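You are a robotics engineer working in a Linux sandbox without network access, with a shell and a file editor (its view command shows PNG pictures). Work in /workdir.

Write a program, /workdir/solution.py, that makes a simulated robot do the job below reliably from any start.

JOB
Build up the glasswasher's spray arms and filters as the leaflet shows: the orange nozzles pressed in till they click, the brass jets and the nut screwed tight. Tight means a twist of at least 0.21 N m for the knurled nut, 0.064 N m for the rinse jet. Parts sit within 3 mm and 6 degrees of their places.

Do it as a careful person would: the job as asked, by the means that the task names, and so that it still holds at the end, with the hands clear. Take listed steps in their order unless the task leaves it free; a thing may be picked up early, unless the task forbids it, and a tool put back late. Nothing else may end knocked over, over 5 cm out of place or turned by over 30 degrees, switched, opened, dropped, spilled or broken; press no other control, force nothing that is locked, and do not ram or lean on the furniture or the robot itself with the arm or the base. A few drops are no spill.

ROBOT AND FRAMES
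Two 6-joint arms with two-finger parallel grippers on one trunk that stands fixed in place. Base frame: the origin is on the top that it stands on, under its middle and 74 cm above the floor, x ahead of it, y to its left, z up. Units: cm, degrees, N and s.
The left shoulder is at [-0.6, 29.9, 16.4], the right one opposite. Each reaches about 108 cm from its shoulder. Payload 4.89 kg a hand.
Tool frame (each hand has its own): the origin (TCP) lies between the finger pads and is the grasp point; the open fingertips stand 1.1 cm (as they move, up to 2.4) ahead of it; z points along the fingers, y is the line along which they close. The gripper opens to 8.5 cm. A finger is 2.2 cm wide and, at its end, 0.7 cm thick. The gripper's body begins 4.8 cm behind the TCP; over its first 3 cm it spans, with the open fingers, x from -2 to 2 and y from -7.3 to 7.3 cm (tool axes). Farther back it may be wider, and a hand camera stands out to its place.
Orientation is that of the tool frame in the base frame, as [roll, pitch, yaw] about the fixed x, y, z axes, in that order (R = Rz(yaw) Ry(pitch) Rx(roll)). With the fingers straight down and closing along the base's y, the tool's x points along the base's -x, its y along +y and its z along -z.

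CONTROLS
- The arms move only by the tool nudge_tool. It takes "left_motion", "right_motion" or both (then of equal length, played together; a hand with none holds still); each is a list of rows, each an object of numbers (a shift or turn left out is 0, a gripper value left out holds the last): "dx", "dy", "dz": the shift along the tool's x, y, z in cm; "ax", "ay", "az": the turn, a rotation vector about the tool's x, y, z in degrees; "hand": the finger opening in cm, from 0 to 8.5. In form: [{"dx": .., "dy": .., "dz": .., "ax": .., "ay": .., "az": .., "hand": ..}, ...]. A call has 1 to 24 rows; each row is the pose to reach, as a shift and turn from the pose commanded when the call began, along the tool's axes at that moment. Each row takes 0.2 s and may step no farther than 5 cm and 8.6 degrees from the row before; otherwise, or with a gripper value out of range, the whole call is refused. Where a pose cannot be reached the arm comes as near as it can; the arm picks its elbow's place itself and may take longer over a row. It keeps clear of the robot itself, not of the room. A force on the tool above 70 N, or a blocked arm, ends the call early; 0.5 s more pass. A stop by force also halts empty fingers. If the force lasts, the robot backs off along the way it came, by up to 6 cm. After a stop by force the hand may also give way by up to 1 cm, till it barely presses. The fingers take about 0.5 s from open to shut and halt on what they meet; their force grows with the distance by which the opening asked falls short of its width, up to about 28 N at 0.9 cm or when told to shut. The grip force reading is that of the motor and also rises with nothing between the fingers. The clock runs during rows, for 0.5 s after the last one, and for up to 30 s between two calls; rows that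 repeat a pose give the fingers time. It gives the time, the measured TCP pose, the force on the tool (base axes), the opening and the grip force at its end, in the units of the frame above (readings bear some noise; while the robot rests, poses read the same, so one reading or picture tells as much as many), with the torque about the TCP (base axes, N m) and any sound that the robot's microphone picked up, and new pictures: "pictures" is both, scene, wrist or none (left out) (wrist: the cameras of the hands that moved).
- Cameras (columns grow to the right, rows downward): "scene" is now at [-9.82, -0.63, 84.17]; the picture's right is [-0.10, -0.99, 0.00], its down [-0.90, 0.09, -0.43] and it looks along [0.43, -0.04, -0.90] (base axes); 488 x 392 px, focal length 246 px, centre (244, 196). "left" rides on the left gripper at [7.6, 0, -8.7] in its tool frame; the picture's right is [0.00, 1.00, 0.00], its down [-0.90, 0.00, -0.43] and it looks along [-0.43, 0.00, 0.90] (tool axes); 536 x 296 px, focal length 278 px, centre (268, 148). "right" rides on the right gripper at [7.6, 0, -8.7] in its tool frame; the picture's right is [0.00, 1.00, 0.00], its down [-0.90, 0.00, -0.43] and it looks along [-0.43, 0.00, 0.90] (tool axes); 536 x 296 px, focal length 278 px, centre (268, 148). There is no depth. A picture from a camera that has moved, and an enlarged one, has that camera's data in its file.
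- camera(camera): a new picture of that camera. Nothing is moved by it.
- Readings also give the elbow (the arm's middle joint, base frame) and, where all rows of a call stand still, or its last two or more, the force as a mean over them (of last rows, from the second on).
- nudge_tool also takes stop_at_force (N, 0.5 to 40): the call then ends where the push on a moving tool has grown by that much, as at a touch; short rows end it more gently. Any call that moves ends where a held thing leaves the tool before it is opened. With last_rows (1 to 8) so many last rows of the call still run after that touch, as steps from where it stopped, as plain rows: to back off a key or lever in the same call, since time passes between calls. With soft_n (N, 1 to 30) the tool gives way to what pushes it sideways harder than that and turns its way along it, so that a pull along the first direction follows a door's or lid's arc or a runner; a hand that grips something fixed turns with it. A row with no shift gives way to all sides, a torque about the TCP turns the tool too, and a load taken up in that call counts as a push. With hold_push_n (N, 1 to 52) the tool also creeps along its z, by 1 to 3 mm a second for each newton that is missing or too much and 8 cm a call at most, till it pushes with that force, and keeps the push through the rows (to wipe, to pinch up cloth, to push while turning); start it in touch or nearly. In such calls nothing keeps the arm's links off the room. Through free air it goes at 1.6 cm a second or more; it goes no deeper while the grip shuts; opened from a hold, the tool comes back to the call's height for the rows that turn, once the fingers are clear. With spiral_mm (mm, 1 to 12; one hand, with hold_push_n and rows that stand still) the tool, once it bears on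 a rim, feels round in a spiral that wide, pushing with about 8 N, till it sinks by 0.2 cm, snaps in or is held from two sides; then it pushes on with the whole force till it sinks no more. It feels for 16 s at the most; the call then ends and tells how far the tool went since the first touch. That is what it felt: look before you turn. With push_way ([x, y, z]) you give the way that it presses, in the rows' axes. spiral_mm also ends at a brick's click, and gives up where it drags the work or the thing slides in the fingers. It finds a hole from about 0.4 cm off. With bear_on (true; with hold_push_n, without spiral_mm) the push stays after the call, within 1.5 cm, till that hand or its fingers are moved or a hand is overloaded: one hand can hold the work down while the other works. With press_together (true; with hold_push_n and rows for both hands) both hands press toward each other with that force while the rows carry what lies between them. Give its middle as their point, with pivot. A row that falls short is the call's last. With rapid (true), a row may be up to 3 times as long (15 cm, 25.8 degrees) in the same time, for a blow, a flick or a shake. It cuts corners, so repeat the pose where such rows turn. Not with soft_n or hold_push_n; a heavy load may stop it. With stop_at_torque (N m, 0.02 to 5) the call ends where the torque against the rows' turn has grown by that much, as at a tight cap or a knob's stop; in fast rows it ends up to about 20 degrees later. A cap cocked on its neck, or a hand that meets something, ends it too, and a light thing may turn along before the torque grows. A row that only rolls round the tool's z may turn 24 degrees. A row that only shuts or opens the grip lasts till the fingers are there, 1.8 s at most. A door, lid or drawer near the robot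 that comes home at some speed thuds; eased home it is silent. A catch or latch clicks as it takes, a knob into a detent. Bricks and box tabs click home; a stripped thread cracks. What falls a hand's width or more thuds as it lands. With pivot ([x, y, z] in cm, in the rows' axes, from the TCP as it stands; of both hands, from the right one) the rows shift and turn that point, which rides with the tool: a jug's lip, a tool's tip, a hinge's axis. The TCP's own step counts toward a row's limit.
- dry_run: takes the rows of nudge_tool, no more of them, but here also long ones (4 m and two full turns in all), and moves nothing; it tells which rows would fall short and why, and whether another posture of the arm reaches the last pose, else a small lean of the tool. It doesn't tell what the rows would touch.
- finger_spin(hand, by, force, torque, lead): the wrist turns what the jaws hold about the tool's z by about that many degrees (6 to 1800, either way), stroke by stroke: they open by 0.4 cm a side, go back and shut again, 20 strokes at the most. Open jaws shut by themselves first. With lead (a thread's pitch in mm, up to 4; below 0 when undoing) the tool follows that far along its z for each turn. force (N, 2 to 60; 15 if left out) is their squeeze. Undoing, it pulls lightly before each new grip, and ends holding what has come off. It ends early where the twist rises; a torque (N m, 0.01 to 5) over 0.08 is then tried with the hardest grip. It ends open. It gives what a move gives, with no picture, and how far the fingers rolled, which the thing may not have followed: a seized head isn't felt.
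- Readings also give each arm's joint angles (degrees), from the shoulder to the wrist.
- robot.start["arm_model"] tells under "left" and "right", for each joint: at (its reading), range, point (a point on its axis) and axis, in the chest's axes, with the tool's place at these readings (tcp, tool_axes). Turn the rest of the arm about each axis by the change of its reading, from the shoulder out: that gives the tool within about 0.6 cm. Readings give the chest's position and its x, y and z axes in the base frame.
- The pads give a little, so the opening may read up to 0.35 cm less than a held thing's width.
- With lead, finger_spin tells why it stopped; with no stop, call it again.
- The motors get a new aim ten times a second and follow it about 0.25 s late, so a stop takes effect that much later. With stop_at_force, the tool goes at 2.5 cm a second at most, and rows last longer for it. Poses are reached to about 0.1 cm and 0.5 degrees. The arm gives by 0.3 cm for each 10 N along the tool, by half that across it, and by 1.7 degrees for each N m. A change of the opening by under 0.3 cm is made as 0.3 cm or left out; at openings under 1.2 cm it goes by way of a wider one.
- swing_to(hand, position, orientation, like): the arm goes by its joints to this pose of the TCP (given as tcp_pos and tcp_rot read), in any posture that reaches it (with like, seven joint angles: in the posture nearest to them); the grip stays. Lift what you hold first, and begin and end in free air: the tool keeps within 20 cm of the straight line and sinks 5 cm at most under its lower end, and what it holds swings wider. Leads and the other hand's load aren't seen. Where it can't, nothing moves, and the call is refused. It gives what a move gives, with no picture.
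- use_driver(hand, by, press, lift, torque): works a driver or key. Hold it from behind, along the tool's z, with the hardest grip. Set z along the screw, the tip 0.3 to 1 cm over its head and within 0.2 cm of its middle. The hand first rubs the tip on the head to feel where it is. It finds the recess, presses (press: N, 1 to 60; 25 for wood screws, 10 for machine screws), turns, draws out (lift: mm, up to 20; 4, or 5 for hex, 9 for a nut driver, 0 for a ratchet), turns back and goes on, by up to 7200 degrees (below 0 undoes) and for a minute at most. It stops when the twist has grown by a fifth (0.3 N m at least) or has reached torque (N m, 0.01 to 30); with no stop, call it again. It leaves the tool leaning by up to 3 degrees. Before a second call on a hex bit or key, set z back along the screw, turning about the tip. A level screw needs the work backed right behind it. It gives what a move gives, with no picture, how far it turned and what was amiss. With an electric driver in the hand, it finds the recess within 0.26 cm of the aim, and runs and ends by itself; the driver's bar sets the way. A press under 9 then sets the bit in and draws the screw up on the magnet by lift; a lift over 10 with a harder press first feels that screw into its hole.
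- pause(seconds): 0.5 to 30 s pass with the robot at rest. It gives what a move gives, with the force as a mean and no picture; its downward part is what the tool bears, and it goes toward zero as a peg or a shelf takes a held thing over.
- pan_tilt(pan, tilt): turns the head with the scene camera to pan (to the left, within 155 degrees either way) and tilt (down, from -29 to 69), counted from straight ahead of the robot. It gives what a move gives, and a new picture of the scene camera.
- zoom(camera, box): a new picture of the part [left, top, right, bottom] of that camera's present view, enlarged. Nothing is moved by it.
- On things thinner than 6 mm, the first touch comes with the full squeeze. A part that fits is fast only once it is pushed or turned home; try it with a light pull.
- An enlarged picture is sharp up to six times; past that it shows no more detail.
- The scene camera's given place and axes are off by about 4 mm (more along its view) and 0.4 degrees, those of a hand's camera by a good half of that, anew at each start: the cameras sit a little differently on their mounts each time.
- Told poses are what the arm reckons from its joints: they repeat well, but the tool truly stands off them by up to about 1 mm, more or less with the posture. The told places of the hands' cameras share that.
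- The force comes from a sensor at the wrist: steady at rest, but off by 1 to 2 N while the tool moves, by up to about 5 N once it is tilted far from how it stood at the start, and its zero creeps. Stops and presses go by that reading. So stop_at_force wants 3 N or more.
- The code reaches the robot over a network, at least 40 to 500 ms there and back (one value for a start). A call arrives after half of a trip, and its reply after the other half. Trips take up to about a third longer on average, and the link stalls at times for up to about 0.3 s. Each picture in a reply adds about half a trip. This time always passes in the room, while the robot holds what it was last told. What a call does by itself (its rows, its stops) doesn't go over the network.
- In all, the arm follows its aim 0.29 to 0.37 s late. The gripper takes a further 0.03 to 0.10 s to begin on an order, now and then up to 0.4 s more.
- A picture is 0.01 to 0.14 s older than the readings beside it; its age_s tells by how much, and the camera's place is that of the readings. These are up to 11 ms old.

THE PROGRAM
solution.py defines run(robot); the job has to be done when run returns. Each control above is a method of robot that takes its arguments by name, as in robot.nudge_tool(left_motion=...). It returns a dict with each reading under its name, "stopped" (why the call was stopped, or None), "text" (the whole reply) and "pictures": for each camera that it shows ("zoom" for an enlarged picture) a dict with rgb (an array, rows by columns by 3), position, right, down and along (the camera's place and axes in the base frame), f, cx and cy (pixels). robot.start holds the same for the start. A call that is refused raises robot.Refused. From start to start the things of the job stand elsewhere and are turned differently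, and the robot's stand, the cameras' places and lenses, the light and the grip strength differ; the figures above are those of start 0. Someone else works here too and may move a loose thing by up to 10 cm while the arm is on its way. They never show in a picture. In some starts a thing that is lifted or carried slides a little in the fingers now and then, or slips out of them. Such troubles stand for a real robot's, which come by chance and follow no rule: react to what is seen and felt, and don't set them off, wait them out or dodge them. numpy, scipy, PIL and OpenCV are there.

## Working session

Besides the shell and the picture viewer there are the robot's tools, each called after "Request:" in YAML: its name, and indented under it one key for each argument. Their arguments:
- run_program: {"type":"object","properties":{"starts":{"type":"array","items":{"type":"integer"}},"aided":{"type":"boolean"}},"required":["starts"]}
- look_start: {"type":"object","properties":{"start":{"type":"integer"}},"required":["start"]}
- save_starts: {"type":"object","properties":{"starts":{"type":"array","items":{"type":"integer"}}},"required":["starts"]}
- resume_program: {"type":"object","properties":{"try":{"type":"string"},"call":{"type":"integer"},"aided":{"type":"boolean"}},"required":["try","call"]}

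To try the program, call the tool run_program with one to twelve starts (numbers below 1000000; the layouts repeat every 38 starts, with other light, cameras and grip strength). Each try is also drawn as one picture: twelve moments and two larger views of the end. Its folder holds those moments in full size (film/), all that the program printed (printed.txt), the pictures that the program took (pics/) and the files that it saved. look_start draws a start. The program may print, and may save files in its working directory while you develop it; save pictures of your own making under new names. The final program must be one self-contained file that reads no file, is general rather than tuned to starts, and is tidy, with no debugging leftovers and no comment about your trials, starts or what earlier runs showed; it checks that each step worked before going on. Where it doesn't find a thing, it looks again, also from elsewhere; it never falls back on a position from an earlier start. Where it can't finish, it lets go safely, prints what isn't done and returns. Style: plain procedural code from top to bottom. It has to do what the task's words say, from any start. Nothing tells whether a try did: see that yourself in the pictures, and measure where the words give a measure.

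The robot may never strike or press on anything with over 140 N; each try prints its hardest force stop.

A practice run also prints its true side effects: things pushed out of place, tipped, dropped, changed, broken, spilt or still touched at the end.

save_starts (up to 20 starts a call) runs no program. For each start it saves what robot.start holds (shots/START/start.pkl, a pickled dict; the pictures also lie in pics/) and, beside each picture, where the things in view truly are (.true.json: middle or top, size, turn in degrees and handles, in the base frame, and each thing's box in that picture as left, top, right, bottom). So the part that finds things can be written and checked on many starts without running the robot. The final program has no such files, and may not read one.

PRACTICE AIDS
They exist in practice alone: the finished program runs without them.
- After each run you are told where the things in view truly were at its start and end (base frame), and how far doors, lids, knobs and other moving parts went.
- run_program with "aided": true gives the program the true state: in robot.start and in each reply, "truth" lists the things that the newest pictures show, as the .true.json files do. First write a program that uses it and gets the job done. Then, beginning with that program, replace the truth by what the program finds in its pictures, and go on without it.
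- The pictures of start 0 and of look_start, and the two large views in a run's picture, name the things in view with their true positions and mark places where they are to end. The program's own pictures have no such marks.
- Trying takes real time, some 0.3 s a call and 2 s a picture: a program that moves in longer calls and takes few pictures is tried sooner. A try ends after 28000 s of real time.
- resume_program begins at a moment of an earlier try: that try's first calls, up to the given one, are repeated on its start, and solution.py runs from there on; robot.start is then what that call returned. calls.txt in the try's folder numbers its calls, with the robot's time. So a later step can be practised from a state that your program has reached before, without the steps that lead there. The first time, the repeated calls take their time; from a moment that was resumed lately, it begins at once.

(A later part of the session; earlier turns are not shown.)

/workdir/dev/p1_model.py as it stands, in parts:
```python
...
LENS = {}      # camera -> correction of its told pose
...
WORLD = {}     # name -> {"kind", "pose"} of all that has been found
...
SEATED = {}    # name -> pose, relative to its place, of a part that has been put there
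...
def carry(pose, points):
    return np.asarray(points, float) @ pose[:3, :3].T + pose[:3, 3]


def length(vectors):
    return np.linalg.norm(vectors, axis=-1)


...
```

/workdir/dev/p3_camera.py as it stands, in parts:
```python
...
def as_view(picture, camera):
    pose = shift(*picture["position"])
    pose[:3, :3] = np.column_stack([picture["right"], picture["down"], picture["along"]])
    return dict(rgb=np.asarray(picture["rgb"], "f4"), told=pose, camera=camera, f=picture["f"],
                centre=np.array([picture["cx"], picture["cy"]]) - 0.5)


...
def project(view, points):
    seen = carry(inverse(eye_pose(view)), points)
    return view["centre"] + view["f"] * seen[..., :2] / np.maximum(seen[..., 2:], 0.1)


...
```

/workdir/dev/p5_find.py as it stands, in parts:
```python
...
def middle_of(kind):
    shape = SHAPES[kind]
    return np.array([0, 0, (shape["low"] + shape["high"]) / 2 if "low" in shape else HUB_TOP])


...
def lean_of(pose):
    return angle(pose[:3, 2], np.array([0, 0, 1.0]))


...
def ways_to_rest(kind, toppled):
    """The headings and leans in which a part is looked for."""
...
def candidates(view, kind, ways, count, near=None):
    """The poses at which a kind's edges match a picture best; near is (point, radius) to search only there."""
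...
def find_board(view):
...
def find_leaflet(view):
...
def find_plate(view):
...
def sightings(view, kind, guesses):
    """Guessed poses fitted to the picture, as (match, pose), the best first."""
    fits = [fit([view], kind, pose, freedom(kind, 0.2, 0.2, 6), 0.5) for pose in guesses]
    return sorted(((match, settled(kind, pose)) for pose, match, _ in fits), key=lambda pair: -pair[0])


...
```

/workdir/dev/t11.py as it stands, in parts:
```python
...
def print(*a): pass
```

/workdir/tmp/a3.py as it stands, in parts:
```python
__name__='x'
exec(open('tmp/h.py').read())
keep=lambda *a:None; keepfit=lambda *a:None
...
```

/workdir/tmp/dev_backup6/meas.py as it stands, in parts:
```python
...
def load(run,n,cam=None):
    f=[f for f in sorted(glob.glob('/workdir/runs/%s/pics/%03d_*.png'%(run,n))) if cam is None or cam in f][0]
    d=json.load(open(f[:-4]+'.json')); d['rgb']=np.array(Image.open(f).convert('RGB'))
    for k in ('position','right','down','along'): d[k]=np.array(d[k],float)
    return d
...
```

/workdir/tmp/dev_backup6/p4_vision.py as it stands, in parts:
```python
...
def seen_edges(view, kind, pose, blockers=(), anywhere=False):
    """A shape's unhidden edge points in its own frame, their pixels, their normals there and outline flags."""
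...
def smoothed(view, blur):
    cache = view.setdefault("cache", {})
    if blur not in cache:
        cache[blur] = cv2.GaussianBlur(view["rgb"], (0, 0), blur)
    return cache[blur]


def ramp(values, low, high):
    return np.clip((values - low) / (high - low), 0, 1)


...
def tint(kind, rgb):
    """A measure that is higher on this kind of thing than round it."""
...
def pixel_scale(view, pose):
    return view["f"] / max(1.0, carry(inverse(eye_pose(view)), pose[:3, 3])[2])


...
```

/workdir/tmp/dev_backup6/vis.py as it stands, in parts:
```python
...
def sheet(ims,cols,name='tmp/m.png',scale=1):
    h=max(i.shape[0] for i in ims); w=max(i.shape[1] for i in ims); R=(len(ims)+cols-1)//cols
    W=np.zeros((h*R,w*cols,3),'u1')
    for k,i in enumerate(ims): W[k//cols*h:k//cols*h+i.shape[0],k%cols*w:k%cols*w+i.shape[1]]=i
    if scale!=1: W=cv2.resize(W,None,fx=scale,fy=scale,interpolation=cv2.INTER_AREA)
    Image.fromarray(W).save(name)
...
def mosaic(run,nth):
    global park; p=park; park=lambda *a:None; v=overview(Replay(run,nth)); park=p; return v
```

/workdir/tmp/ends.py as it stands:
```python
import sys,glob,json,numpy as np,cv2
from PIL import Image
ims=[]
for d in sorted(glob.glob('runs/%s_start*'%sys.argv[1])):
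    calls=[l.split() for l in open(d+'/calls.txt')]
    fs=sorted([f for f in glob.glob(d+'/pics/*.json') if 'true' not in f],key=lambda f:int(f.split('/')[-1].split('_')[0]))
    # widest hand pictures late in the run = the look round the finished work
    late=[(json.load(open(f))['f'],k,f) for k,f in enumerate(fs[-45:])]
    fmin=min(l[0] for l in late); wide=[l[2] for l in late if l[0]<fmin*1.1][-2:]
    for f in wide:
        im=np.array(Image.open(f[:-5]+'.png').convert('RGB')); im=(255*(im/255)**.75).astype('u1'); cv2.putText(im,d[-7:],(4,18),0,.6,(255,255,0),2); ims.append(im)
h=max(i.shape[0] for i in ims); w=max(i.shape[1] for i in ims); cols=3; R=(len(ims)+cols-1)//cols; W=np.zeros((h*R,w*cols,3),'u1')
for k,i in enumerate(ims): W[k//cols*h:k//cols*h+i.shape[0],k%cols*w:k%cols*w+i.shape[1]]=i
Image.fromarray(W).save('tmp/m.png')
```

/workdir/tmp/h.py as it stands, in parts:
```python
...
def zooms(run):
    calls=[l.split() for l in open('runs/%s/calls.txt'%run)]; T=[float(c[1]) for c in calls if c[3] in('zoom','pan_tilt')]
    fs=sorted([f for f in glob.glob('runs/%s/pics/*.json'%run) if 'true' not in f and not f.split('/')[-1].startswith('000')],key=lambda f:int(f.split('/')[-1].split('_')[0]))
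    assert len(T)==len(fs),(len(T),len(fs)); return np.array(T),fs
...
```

View /workdir/tmp/m.png

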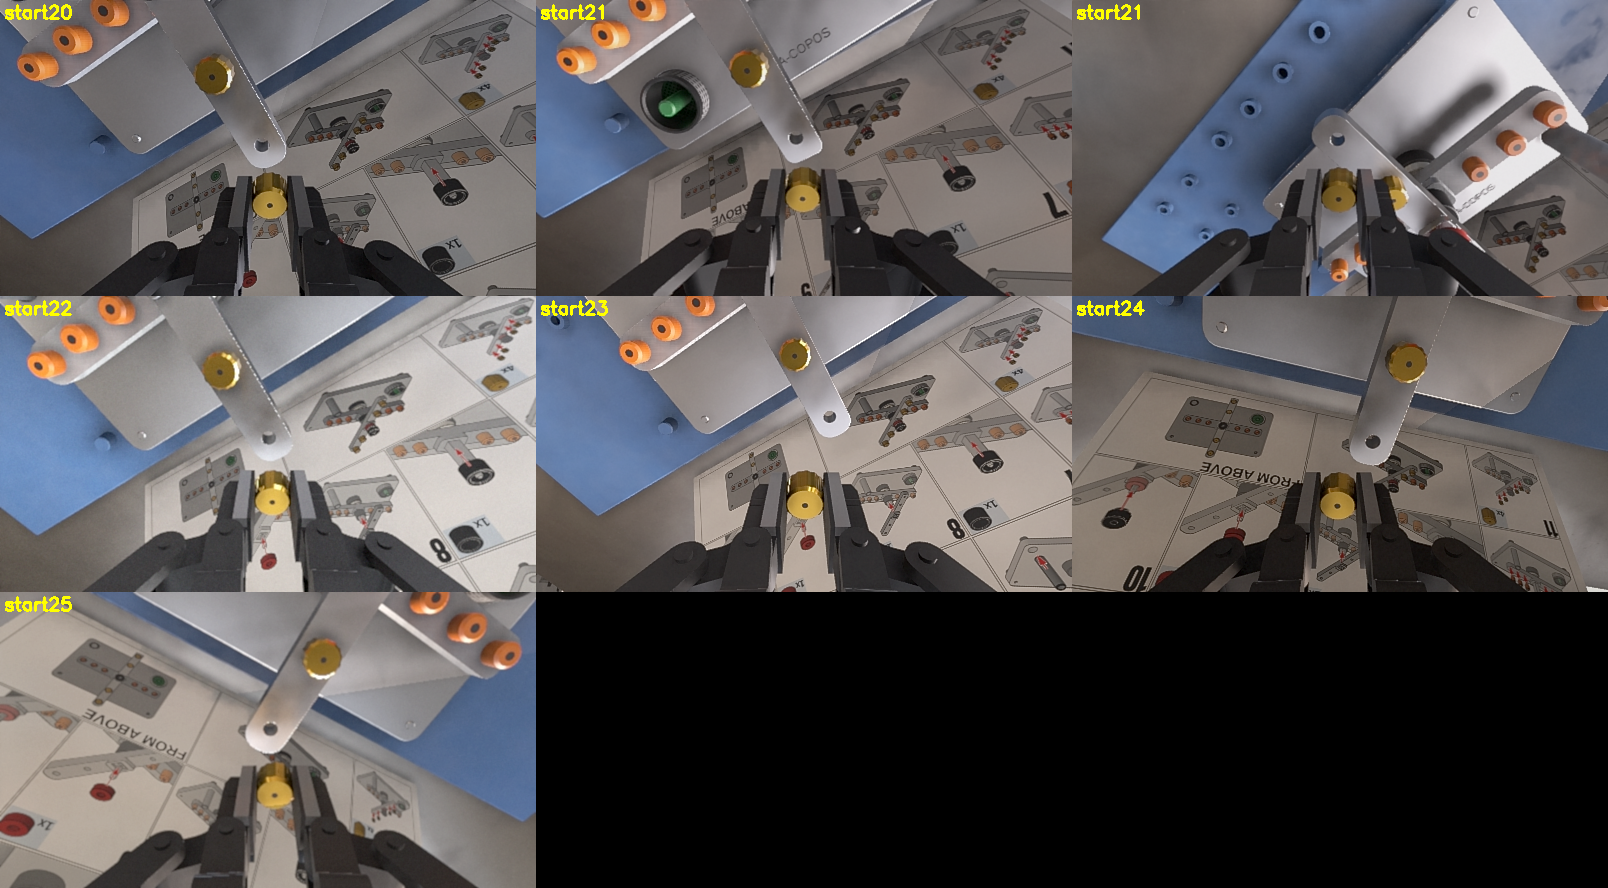

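```bash
cd /workdir; python -c "
from PIL import Image
import glob
print(Image.open(glob.glob('runs/047_start20/film/11*')[0]).size, Image.open('runs/047_start20/film.png').size)"
```

```text
(640, 400) (1280, 1000)
```

View /workdir/runs/047_start22/film.png

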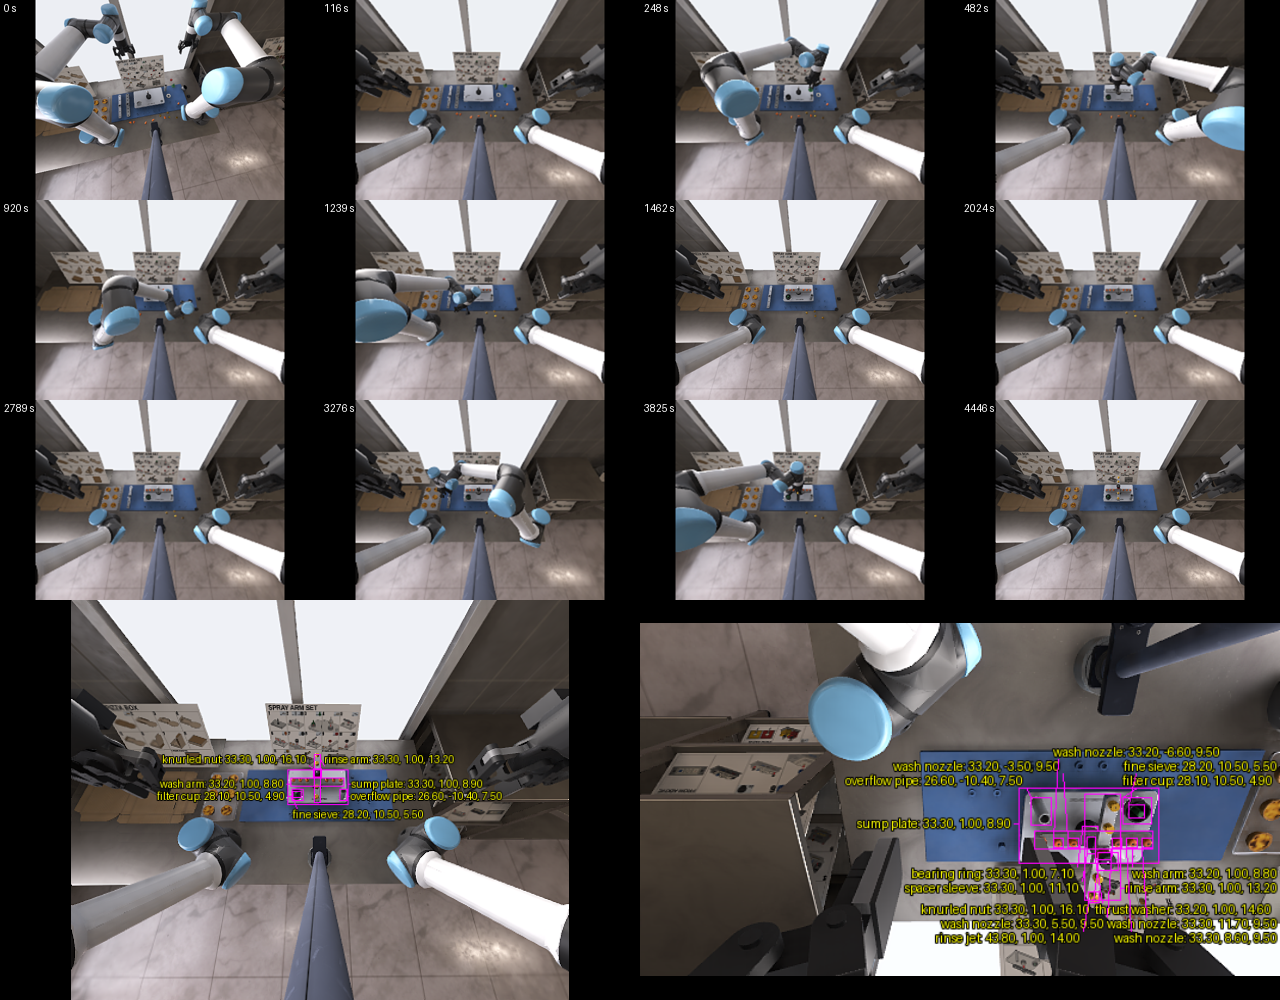

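```bash
cd /workdir; sed -i 's/fmin=min(l\[0\] for l in late); wide=\[l\[2\] for l in late if l\[0\]<fmin\*1.1\]\[-2:\]/fmin=min(l[0] for l in late); wide=[l[2] for l in late if l[0]<fmin*1.4][-2:]/' tmp/ends.py; python tmp/ends.py 047
```

```text
(no output)
```

View /workdir/tmp/m.png

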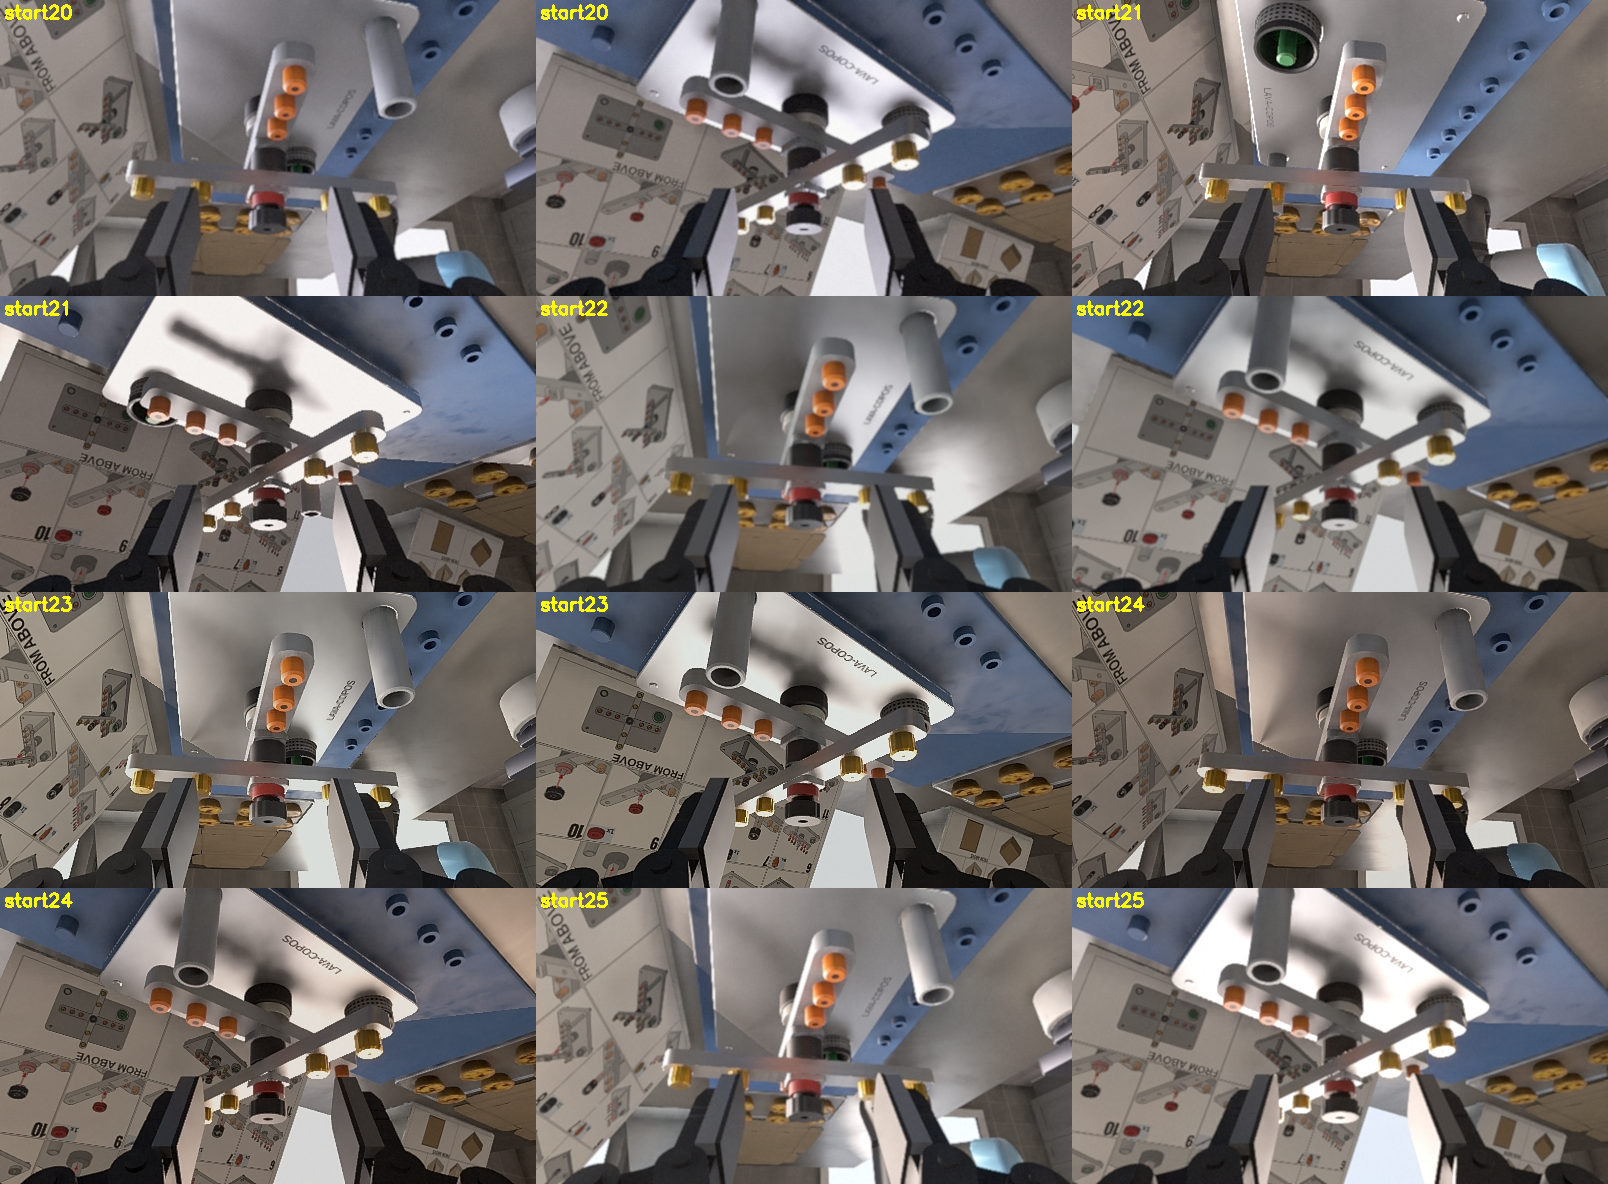

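```bash
cd /workdir; cat > tmp/seq.py <<'E'
__name__='x'
import sys; A=sys.argv[1:]; sys.argv=sys.argv[:1]
exec(open('tmp/h.py').read())
run,t0,t1=A[0],float(A[1]),float(A[2])
T,fs=zooms(run); ims=[]
for t,f in zip(T,fs):
    if t0<=t<=t1:
        j=json.load(open(f))
        if j['position'][2]<70:
            im=np.array(Image.open(f[:-5]+'.png').convert('RGB')); im=(255*(im/255)**.75).astype('u1'); im=cv2.resize(im,None,fx=.5,fy=.5,interpolation=cv2.INTER_AREA); cv2.putText(im,'%.0f'%t,(4,14),0,.5,(255,255,0),1); ims.append(im)
print(len(ims)); sheet(ims[:48],6)
E
for s in 21 22 23 25; do echo $s $(grep pan_tilt runs/047_start$s/calls.txt | awk '{print $1":"$2}'); done; python tmp/seq.py 047_start22 1380 2300
```

```text
21 5:13.6 159:382.4 210:525.7 301:754.6 476:1214.7 855:2351.9
22 5:12.1 448:1056.7 578:1358.1 598:1408.2 618:1461.8 1035:3060.6 1055:3112.1
23 5:13.9 116:276.9 223:548.7 248:610.3 397:989.7 623:1566.3 647:1622.1 1001:2833.9
25 5:15.1 140:373.4 357:984.7 422:1172.6 552:1504.0 578:1573.7 607:1648.3 844:2300.0
89
```

View /workdir/tmp/m.png

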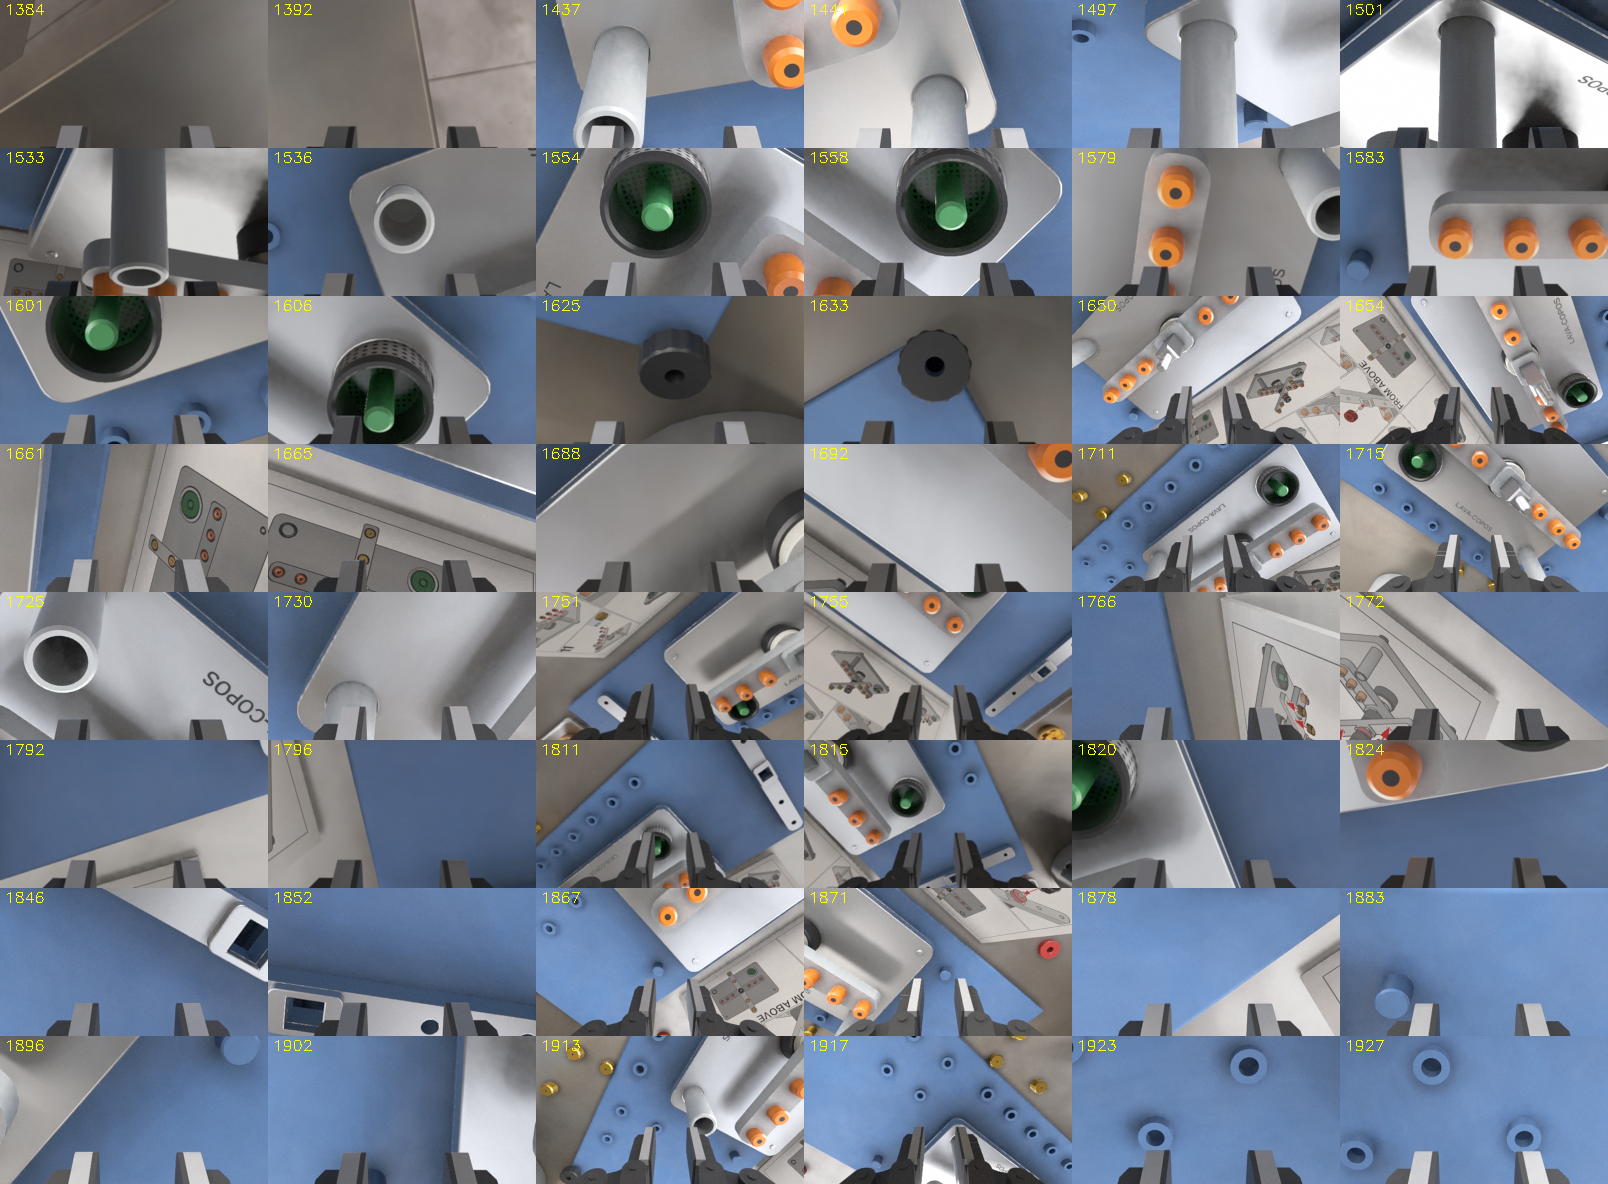

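```bash
cd /workdir; python tmp/seq.py 047_start22 1320 1360; cp tmp/m.png tmp/m1.png; python tmp/seq.py 047_start22 2850 3220; cp tmp/m.png tmp/m2.png; cat > tmp/a4.py <<'E'
__name__='x'
exec(open('tmp/h.py').read())
ims=[]
for n in (0,1,2,5):
    v=mosaic('047_start22',n); p=project(v,np.array([30,-34,1.])).astype(int)
    ims.append((255*(np.clip(v['rgb'],0,255)/255)**.7).astype('u1')[max(0,p[1]-230):p[1]+230,p[0]-170:p[0]+230])
a=np.hstack([cv2.resize(i,(402,460)) for i in ims])
L=[np.array(Image.open('tmp/m%d.png'%k)) for k in (1,2)]
Image.fromarray(np.vstack([a]+L)).save('tmp/m.png')
E
python tmp/a4.py
```

```text
3
29
```

View /workdir/tmp/m.png

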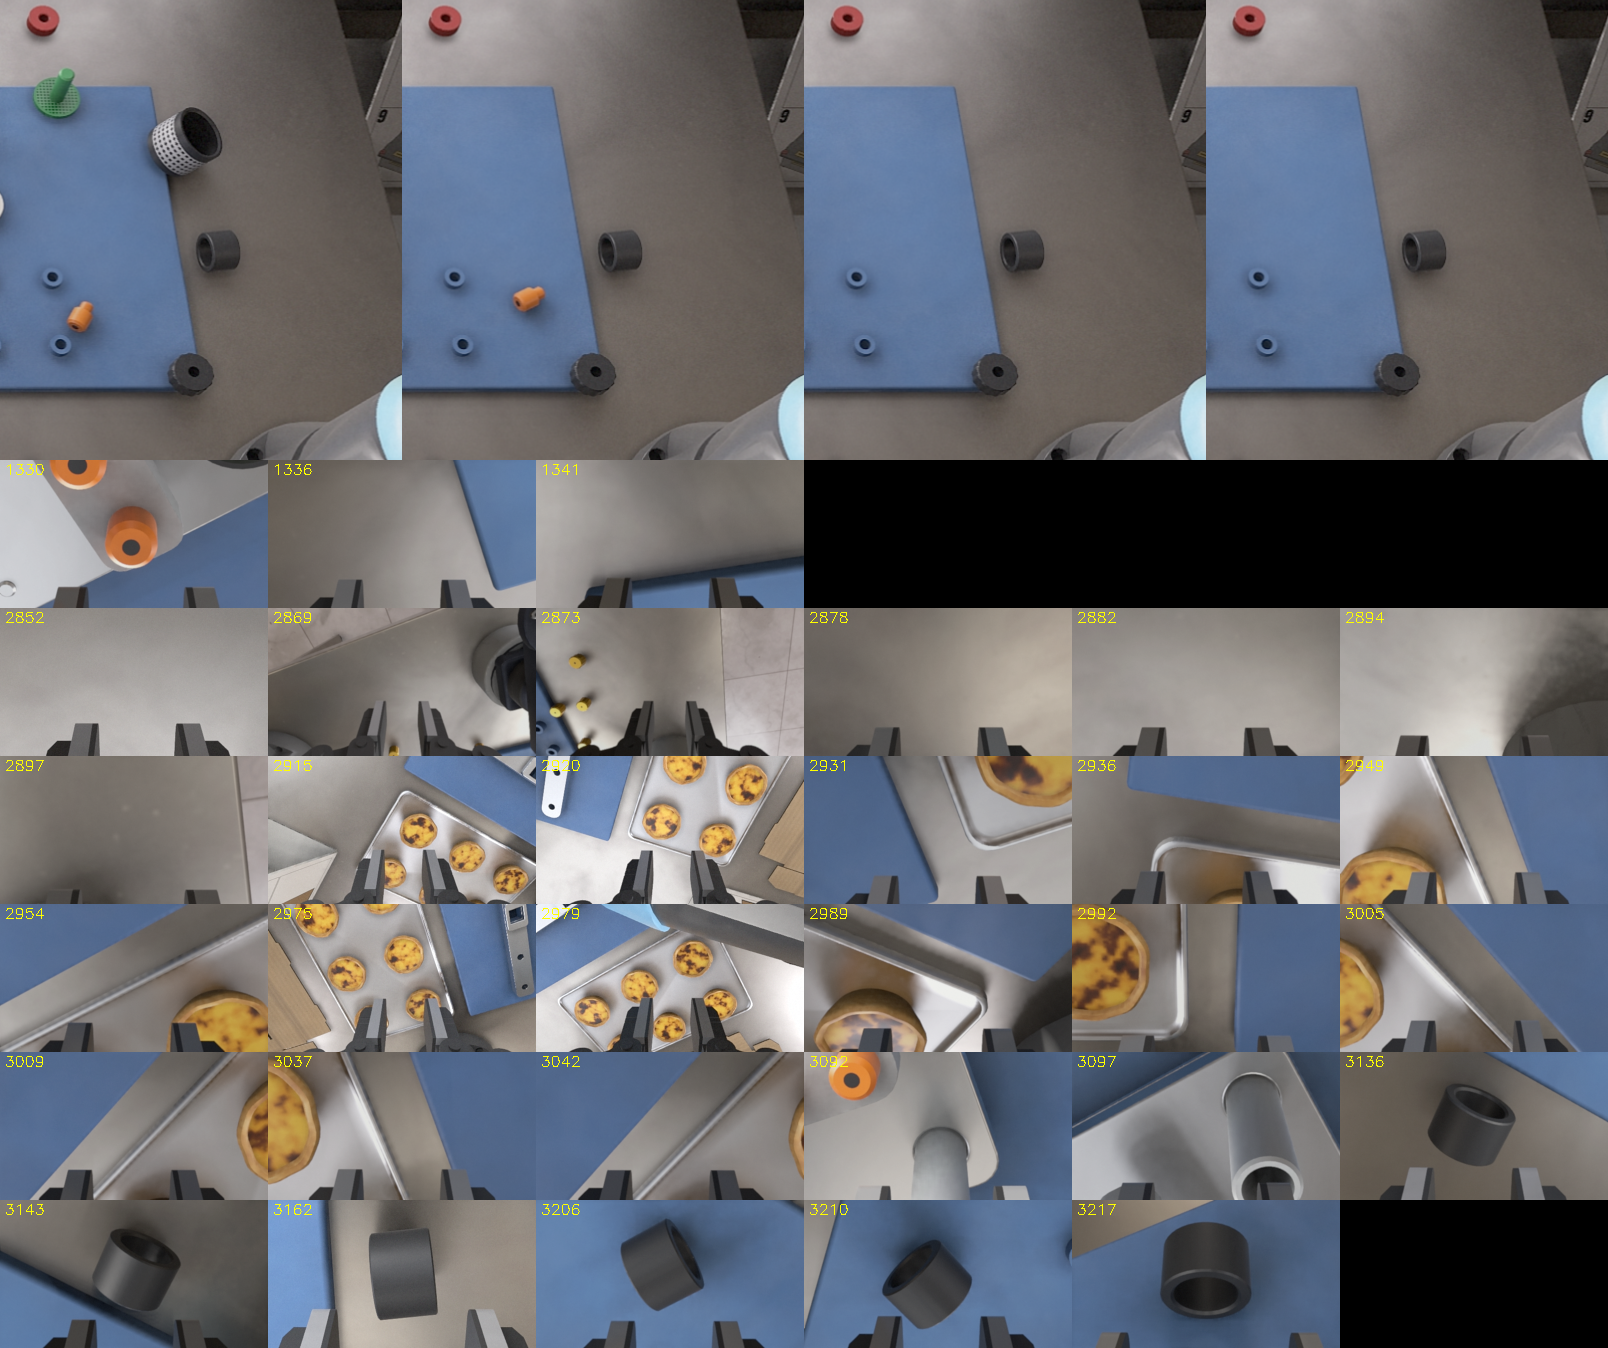

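```bash
cd /workdir; cat > tmp/a5.py <<'E'
__name__='x'
import sys; A=sys.argv[1:]; sys.argv=sys.argv[:1]
exec(open('tmp/h.py').read())
keep=lambda *a:None; keepfit=lambda *a:None
def stands_out(view, kind, pose):
    _, pixels, normals, flags = seen_edges(view, kind, pose, view.get("blockers", []))
    if flags.sum()<3: return 0,0
    step = 0.2 * pixel_scale(view, pose) * normals[flags]
    inner, outer = (tint(kind, cv2.remap(smoothed(view, 1), (pixels[flags] + side * step)[None].astype("f4"), None, cv2.INTER_LINEAR)) for side in (-1, 1))
    return ramp(inner - outer, 0, 0.2).mean(), np.exp(-np.median(inner))/np.median(view['rgb'][::4,::4].max(-1)+10)
for run in A:
    WORLD.clear(); LENS.clear(); SEATED.clear()
    v=mosaic(run,0); find_board(v); find_leaflet(v); find_plate(v)
    for k in ('spacer sleeve','knurled nut','bearing ring'):
        S=sightings(v,k,candidates(v,k,ways_to_rest(k,True),16)); seen=[]; o=''
        for m,p in S:
            pl=carry(p,middle_of(k))
            if m>.66 and all(length(pl-q)>1.3 for q in seen) and len(seen)<5:
                seen.append(pl); s=stands_out(v,k,p); o+=' | %d,%d L%d m%.2f s%.2f d%.2f'%(pl[0],pl[1],lean_of(p),m,*s)
        print(run[4:],k[:4],o,flush=True)
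E
python tmp/a5.py 047_start20 047_start21 047_start22 047_start23 047_start24 047_start25 > tmp/o1.txt & python tmp/a5.py 043_start38 043_start45 043_start49 043_start50 043_start53 043_start56 > tmp/o2.txt; wait; cat tmp/o1.txt tmp/o2.txt
```

```text
start20 spac  | 42,-20 L90 m0.92 s0.85 d0.85 | 31,-31 L0 m0.90 s0.75 d0.47 | 43,-21 L90 m0.86 s0.86 d0.84 | 33,-16 L28 m0.70 s0.89 d0.65 | 49,-31 L51 m0.67 s0.82 d0.17
start20 knur  | -10,5 L90 m0.94 s0.93 d0.87 | -10,11 L90 m0.94 s0.93 d0.85 | -10,8 L90 m0.89 s0.86 d0.85 | 31,-31 L180 m0.80 s0.97 d0.35 | 15,-35 L174 m0.79 s0.88 d0.34
start20 bear  | 40,-29 L0 m0.97 s1.00 d0.00 | 41,-19 L90 m0.89 s0.79 d0.00 | 45,19 L54 m0.82 s0.87 d0.00 | 45,-15 L53 m0.78 s0.87 d0.00 | 45,-17 L53 m0.77 s0.87 d0.00
start21 spac  | 38,-12 L90 m0.90 s0.80 d0.70 | 46,-22 L0 m0.89 s0.76 d0.52 | 40,-12 L90 m0.81 s0.72 d0.71 | 37,-11 L90 m0.78 s0.79 d0.66 | 29,-32 L50 m0.67 s0.82 d0.19
start21 knur  | 23,-23 L180 m0.96 s1.00 d0.51 | 46,-22 L180 m0.84 s0.96 d0.22 | 38,7 L90 m0.76 s0.74 d0.73 | 30,-32 L90 m0.74 s0.93 d0.24 | 44,-21 L52 m0.70 s0.93 d0.24
start21 bear  | 32,-21 L0 m0.96 s0.99 d0.00 | 31,-20 L43 m0.83 s0.98 d0.00
start22 spac  | 27,-37 L90 m0.90 s0.75 d0.38 | 40,-16 L90 m0.89 s0.71 d0.88 | 39,-37 L50 m0.86 s0.97 d0.32 | 42,-17 L90 m0.79 s0.70 d0.81 | -8,-29 L90 m0.69 s0.65 d0.78
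start22 knur  | 17,-33 L180 m0.99 s1.00 d0.40 | 39,-37 L49 m0.82 s0.81 d0.17 | 50,-25 L180 m0.81 s0.59 d1.26 | 36,1 L90 m0.77 s0.65 d0.65 | 32,2 L90 m0.75 s0.69 d0.54
start22 bear  | 32,-18 L0 m0.97 s1.00 d0.00 | 31,-17 L43 m0.85 s1.00 d0.00 | 44,20 L54 m0.83 s0.87 d0.00 | 40,-16 L90 m0.80 s0.88 d0.00 | 30,21 L27 m0.68 s0.79 d0.00
start23 spac  | 29,-28 L0 m0.90 s0.74 d0.45 | 40,-30 L52 m0.72 s0.85 d0.19 | -9,-30 L90 m0.70 s0.63 d0.84 | 37,-29 L18 m0.66 s0.56 d0.35 | 16,-14 L19 m0.66 s0.70 d0.44
start23 knur  | 16,-14 L173 m0.99 s1.00 d0.44 | 29,-28 L171 m0.88 s0.99 d0.34 | 40,-30 L90 m0.74 s0.95 d0.18 | 52,-25 L173 m0.73 s0.50 d1.32 | -9,-31 L90 m0.71 s0.71 d0.87
start23 bear  | 20,-41 L0 m0.97 s0.97 d0.00 | 35,-17 L90 m0.84 s0.90 d0.00 | 20,-40 L47 m0.82 s0.92 d0.00 | 37,-17 L90 m0.75 s0.84 d0.00 | 37,-28 L43 m0.73 s0.83 d0.00
start24 spac  | 45,-18 L90 m0.90 s0.84 d0.80 | 31,-39 L0 m0.89 s0.78 d0.39 | 43,-17 L90 m0.87 s0.68 d0.78 | 47,-19 L90 m0.84 s0.87 d0.78 | 32,-26 L57 m0.66 s0.92 d0.16
start24 knur  | 46,-19 L90 m0.83 s0.76 d0.78 | 31,-39 L180 m0.80 s0.97 d0.28 | 37,1 L90 m0.70 s0.71 d1.16 | 32,2 L90 m0.69 s0.59 d0.57 | 32,-26 L90 m0.68 s0.92 d0.18
start24 bear  | 31,-18 L0 m0.97 s1.00 d0.00 | 43,18 L55 m0.89 s0.88 d0.00 | 43,-14 L55 m0.85 s0.88 d0.00 | 29,-24 L48 m0.68 s0.80 d0.00 | 45,-17 L90 m0.68 s0.81 d0.00
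start25 spac  | 42,-18 L90 m0.92 s0.83 d0.80 | 44,-18 L90 m0.91 s0.87 d0.81 | 28,-29 L0 m0.88 s0.72 d0.46 | 41,-31 L53 m0.73 s0.86 d0.18
start25 knur  | 10,-13 L0 m0.94 s0.72 d0.45 | 29,-29 L171 m0.92 s0.95 d0.35 | 37,1 L90 m0.74 s0.69 d1.18 | 32,0 L90 m0.70 s0.67 d0.56 | 41,-31 L90 m0.70 s0.90 d0.25
start25 bear  | 32,-42 L0 m0.96 s0.96 d0.00 | 43,17 L54 m0.88 s0.86 d0.00 | 42,-17 L90 m0.88 s0.92 d0.00 | 43,-15 L55 m0.81 s0.89 d0.00 | 31,-42 L54 m0.81 s0.89 d0.00
start38 spac  | 42,-18 L90 m0.89 s0.78 d0.81 | 35,-37 L0 m0.88 s0.76 d0.44 | 44,-19 L90 m0.86 s0.86 d0.82 | 41,-18 L90 m0.78 s0.68 d0.79
start38 knur  | 16,-18 L180 m0.85 s0.81 d0.43 | 35,-36 L104 m0.83 s0.97 d0.28 | 51,-29 L180 m0.72 s0.79 d1.38
start38 bear  | 26,-29 L0 m0.97 s1.00 d0.00 | 42,-7 L55 m0.86 s0.87 d0.00 | 43,18 L55 m0.83 s0.87 d0.00 | 26,-28 L46 m0.81 s0.98 d0.00 | 43,8 L52 m0.76 s0.86 d0.00
start45 spac  | 38,-44 L0 m0.90 s0.76 d0.37 | 43,-23 L90 m0.86 s0.80 d0.76 | -8,-31 L90 m0.84 s0.76 d0.79 | -8,-30 L90 m0.71 s0.66 d0.80
start45 knur  | 38,-44 L180 m0.81 s0.97 d0.25 | -8,-30 L90 m0.77 s0.68 d0.80 | 36,-39 L90 m0.76 s0.97 d0.17 | 34,-2 L90 m0.76 s0.69 d0.55 | 15,-21 L173 m0.73 s0.67 d0.41
start45 bear  | 33,-24 L0 m0.97 s1.00 d0.00 | 32,-24 L46 m0.82 s1.00 d0.00 | 3,4 L82 m0.68 s0.73 d0.00
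start49 spac  | 39,-32 L0 m0.91 s0.76 d0.45 | 41,-19 L90 m0.73 s0.32 d1.25 | 24,-27 L30 m0.71 s0.72 d0.46 | -8,-28 L90 m0.68 s0.64 d0.77
start49 knur  | 25,-27 L180 m0.97 s1.00 d0.45 | 39,-32 L106 m0.84 s0.97 d0.32 | 41,-19 L90 m0.82 s0.86 d0.80 | 46,-31 L180 m0.81 s0.74 d0.78 | -8,-29 L90 m0.75 s0.72 d0.81
start49 bear  | 22,-39 L0 m0.97 s1.00 d0.00 | 21,-39 L48 m0.81 s0.91 d0.00 | 41,-18 L90 m0.76 s0.92 d0.00 | 32,-37 L45 m0.72 s0.78 d0.00
start50 spac  | 22,-39 L0 m0.89 s0.77 d0.38 | -8,-30 L90 m0.76 s0.71 d0.85 | 43,-20 L84 m0.72 s0.38 d1.04
start50 knur  | 17,-24 L180 m0.95 s0.88 d0.40 | -10,11 L90 m0.93 s0.86 d1.04 | 50,-30 L180 m0.84 s0.79 d1.16 | -8,-31 L90 m0.82 s0.73 d0.89 | 22,-39 L180 m0.78 s0.96 d0.27
start50 bear  | 51,-38 L0 m0.93 s0.83 d0.00 | 50,-37 L39 m0.72 s0.58 d0.00
start53 spac  | -10,11 L90 m0.95 s0.93 d0.97 | 41,-17 L90 m0.91 s0.87 d0.79 | 46,-25 L0 m0.89 s0.78 d0.54 | 42,-17 L90 m0.87 s0.85 d0.80 | 40,-25 L55 m0.71 s0.88 d0.17
start53 knur  | 22,-25 L180 m0.99 s1.00 d0.42 | -10,11 L90 m0.96 s0.92 d0.99 | -10,9 L90 m0.87 s0.83 d0.97 | -10,7 L90 m0.87 s0.82 d0.98 | 45,-25 L104 m0.84 s1.00 d0.23
start53 bear  | 32,-18 L0 m0.97 s1.00 d0.00 | 43,18 L55 m0.88 s0.87 d0.00
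start56 spac  | 41,-17 L90 m0.92 s0.68 d0.83 | 39,-39 L0 m0.90 s0.76 d0.37 | -9,-30 L90 m0.77 s0.67 d0.74
start56 knur  | 39,-39 L180 m0.81 s0.96 d0.24 | 36,0 L90 m0.80 s0.69 d0.63 | 17,-38 L90 m0.79 s0.96 d0.15 | 15,-24 L180 m0.79 s0.77 d0.37 | -9,-31 L90 m0.74 s0.73 d0.78
start56 bear  | 32,-21 L0 m0.96 s1.00 d0.00 | 40,-16 L90 m0.90 s0.91 d0.00 | 44,17 L54 m0.84 s0.87 d0.00 | 32,-21 L45 m0.82 s0.99 d0.00
```

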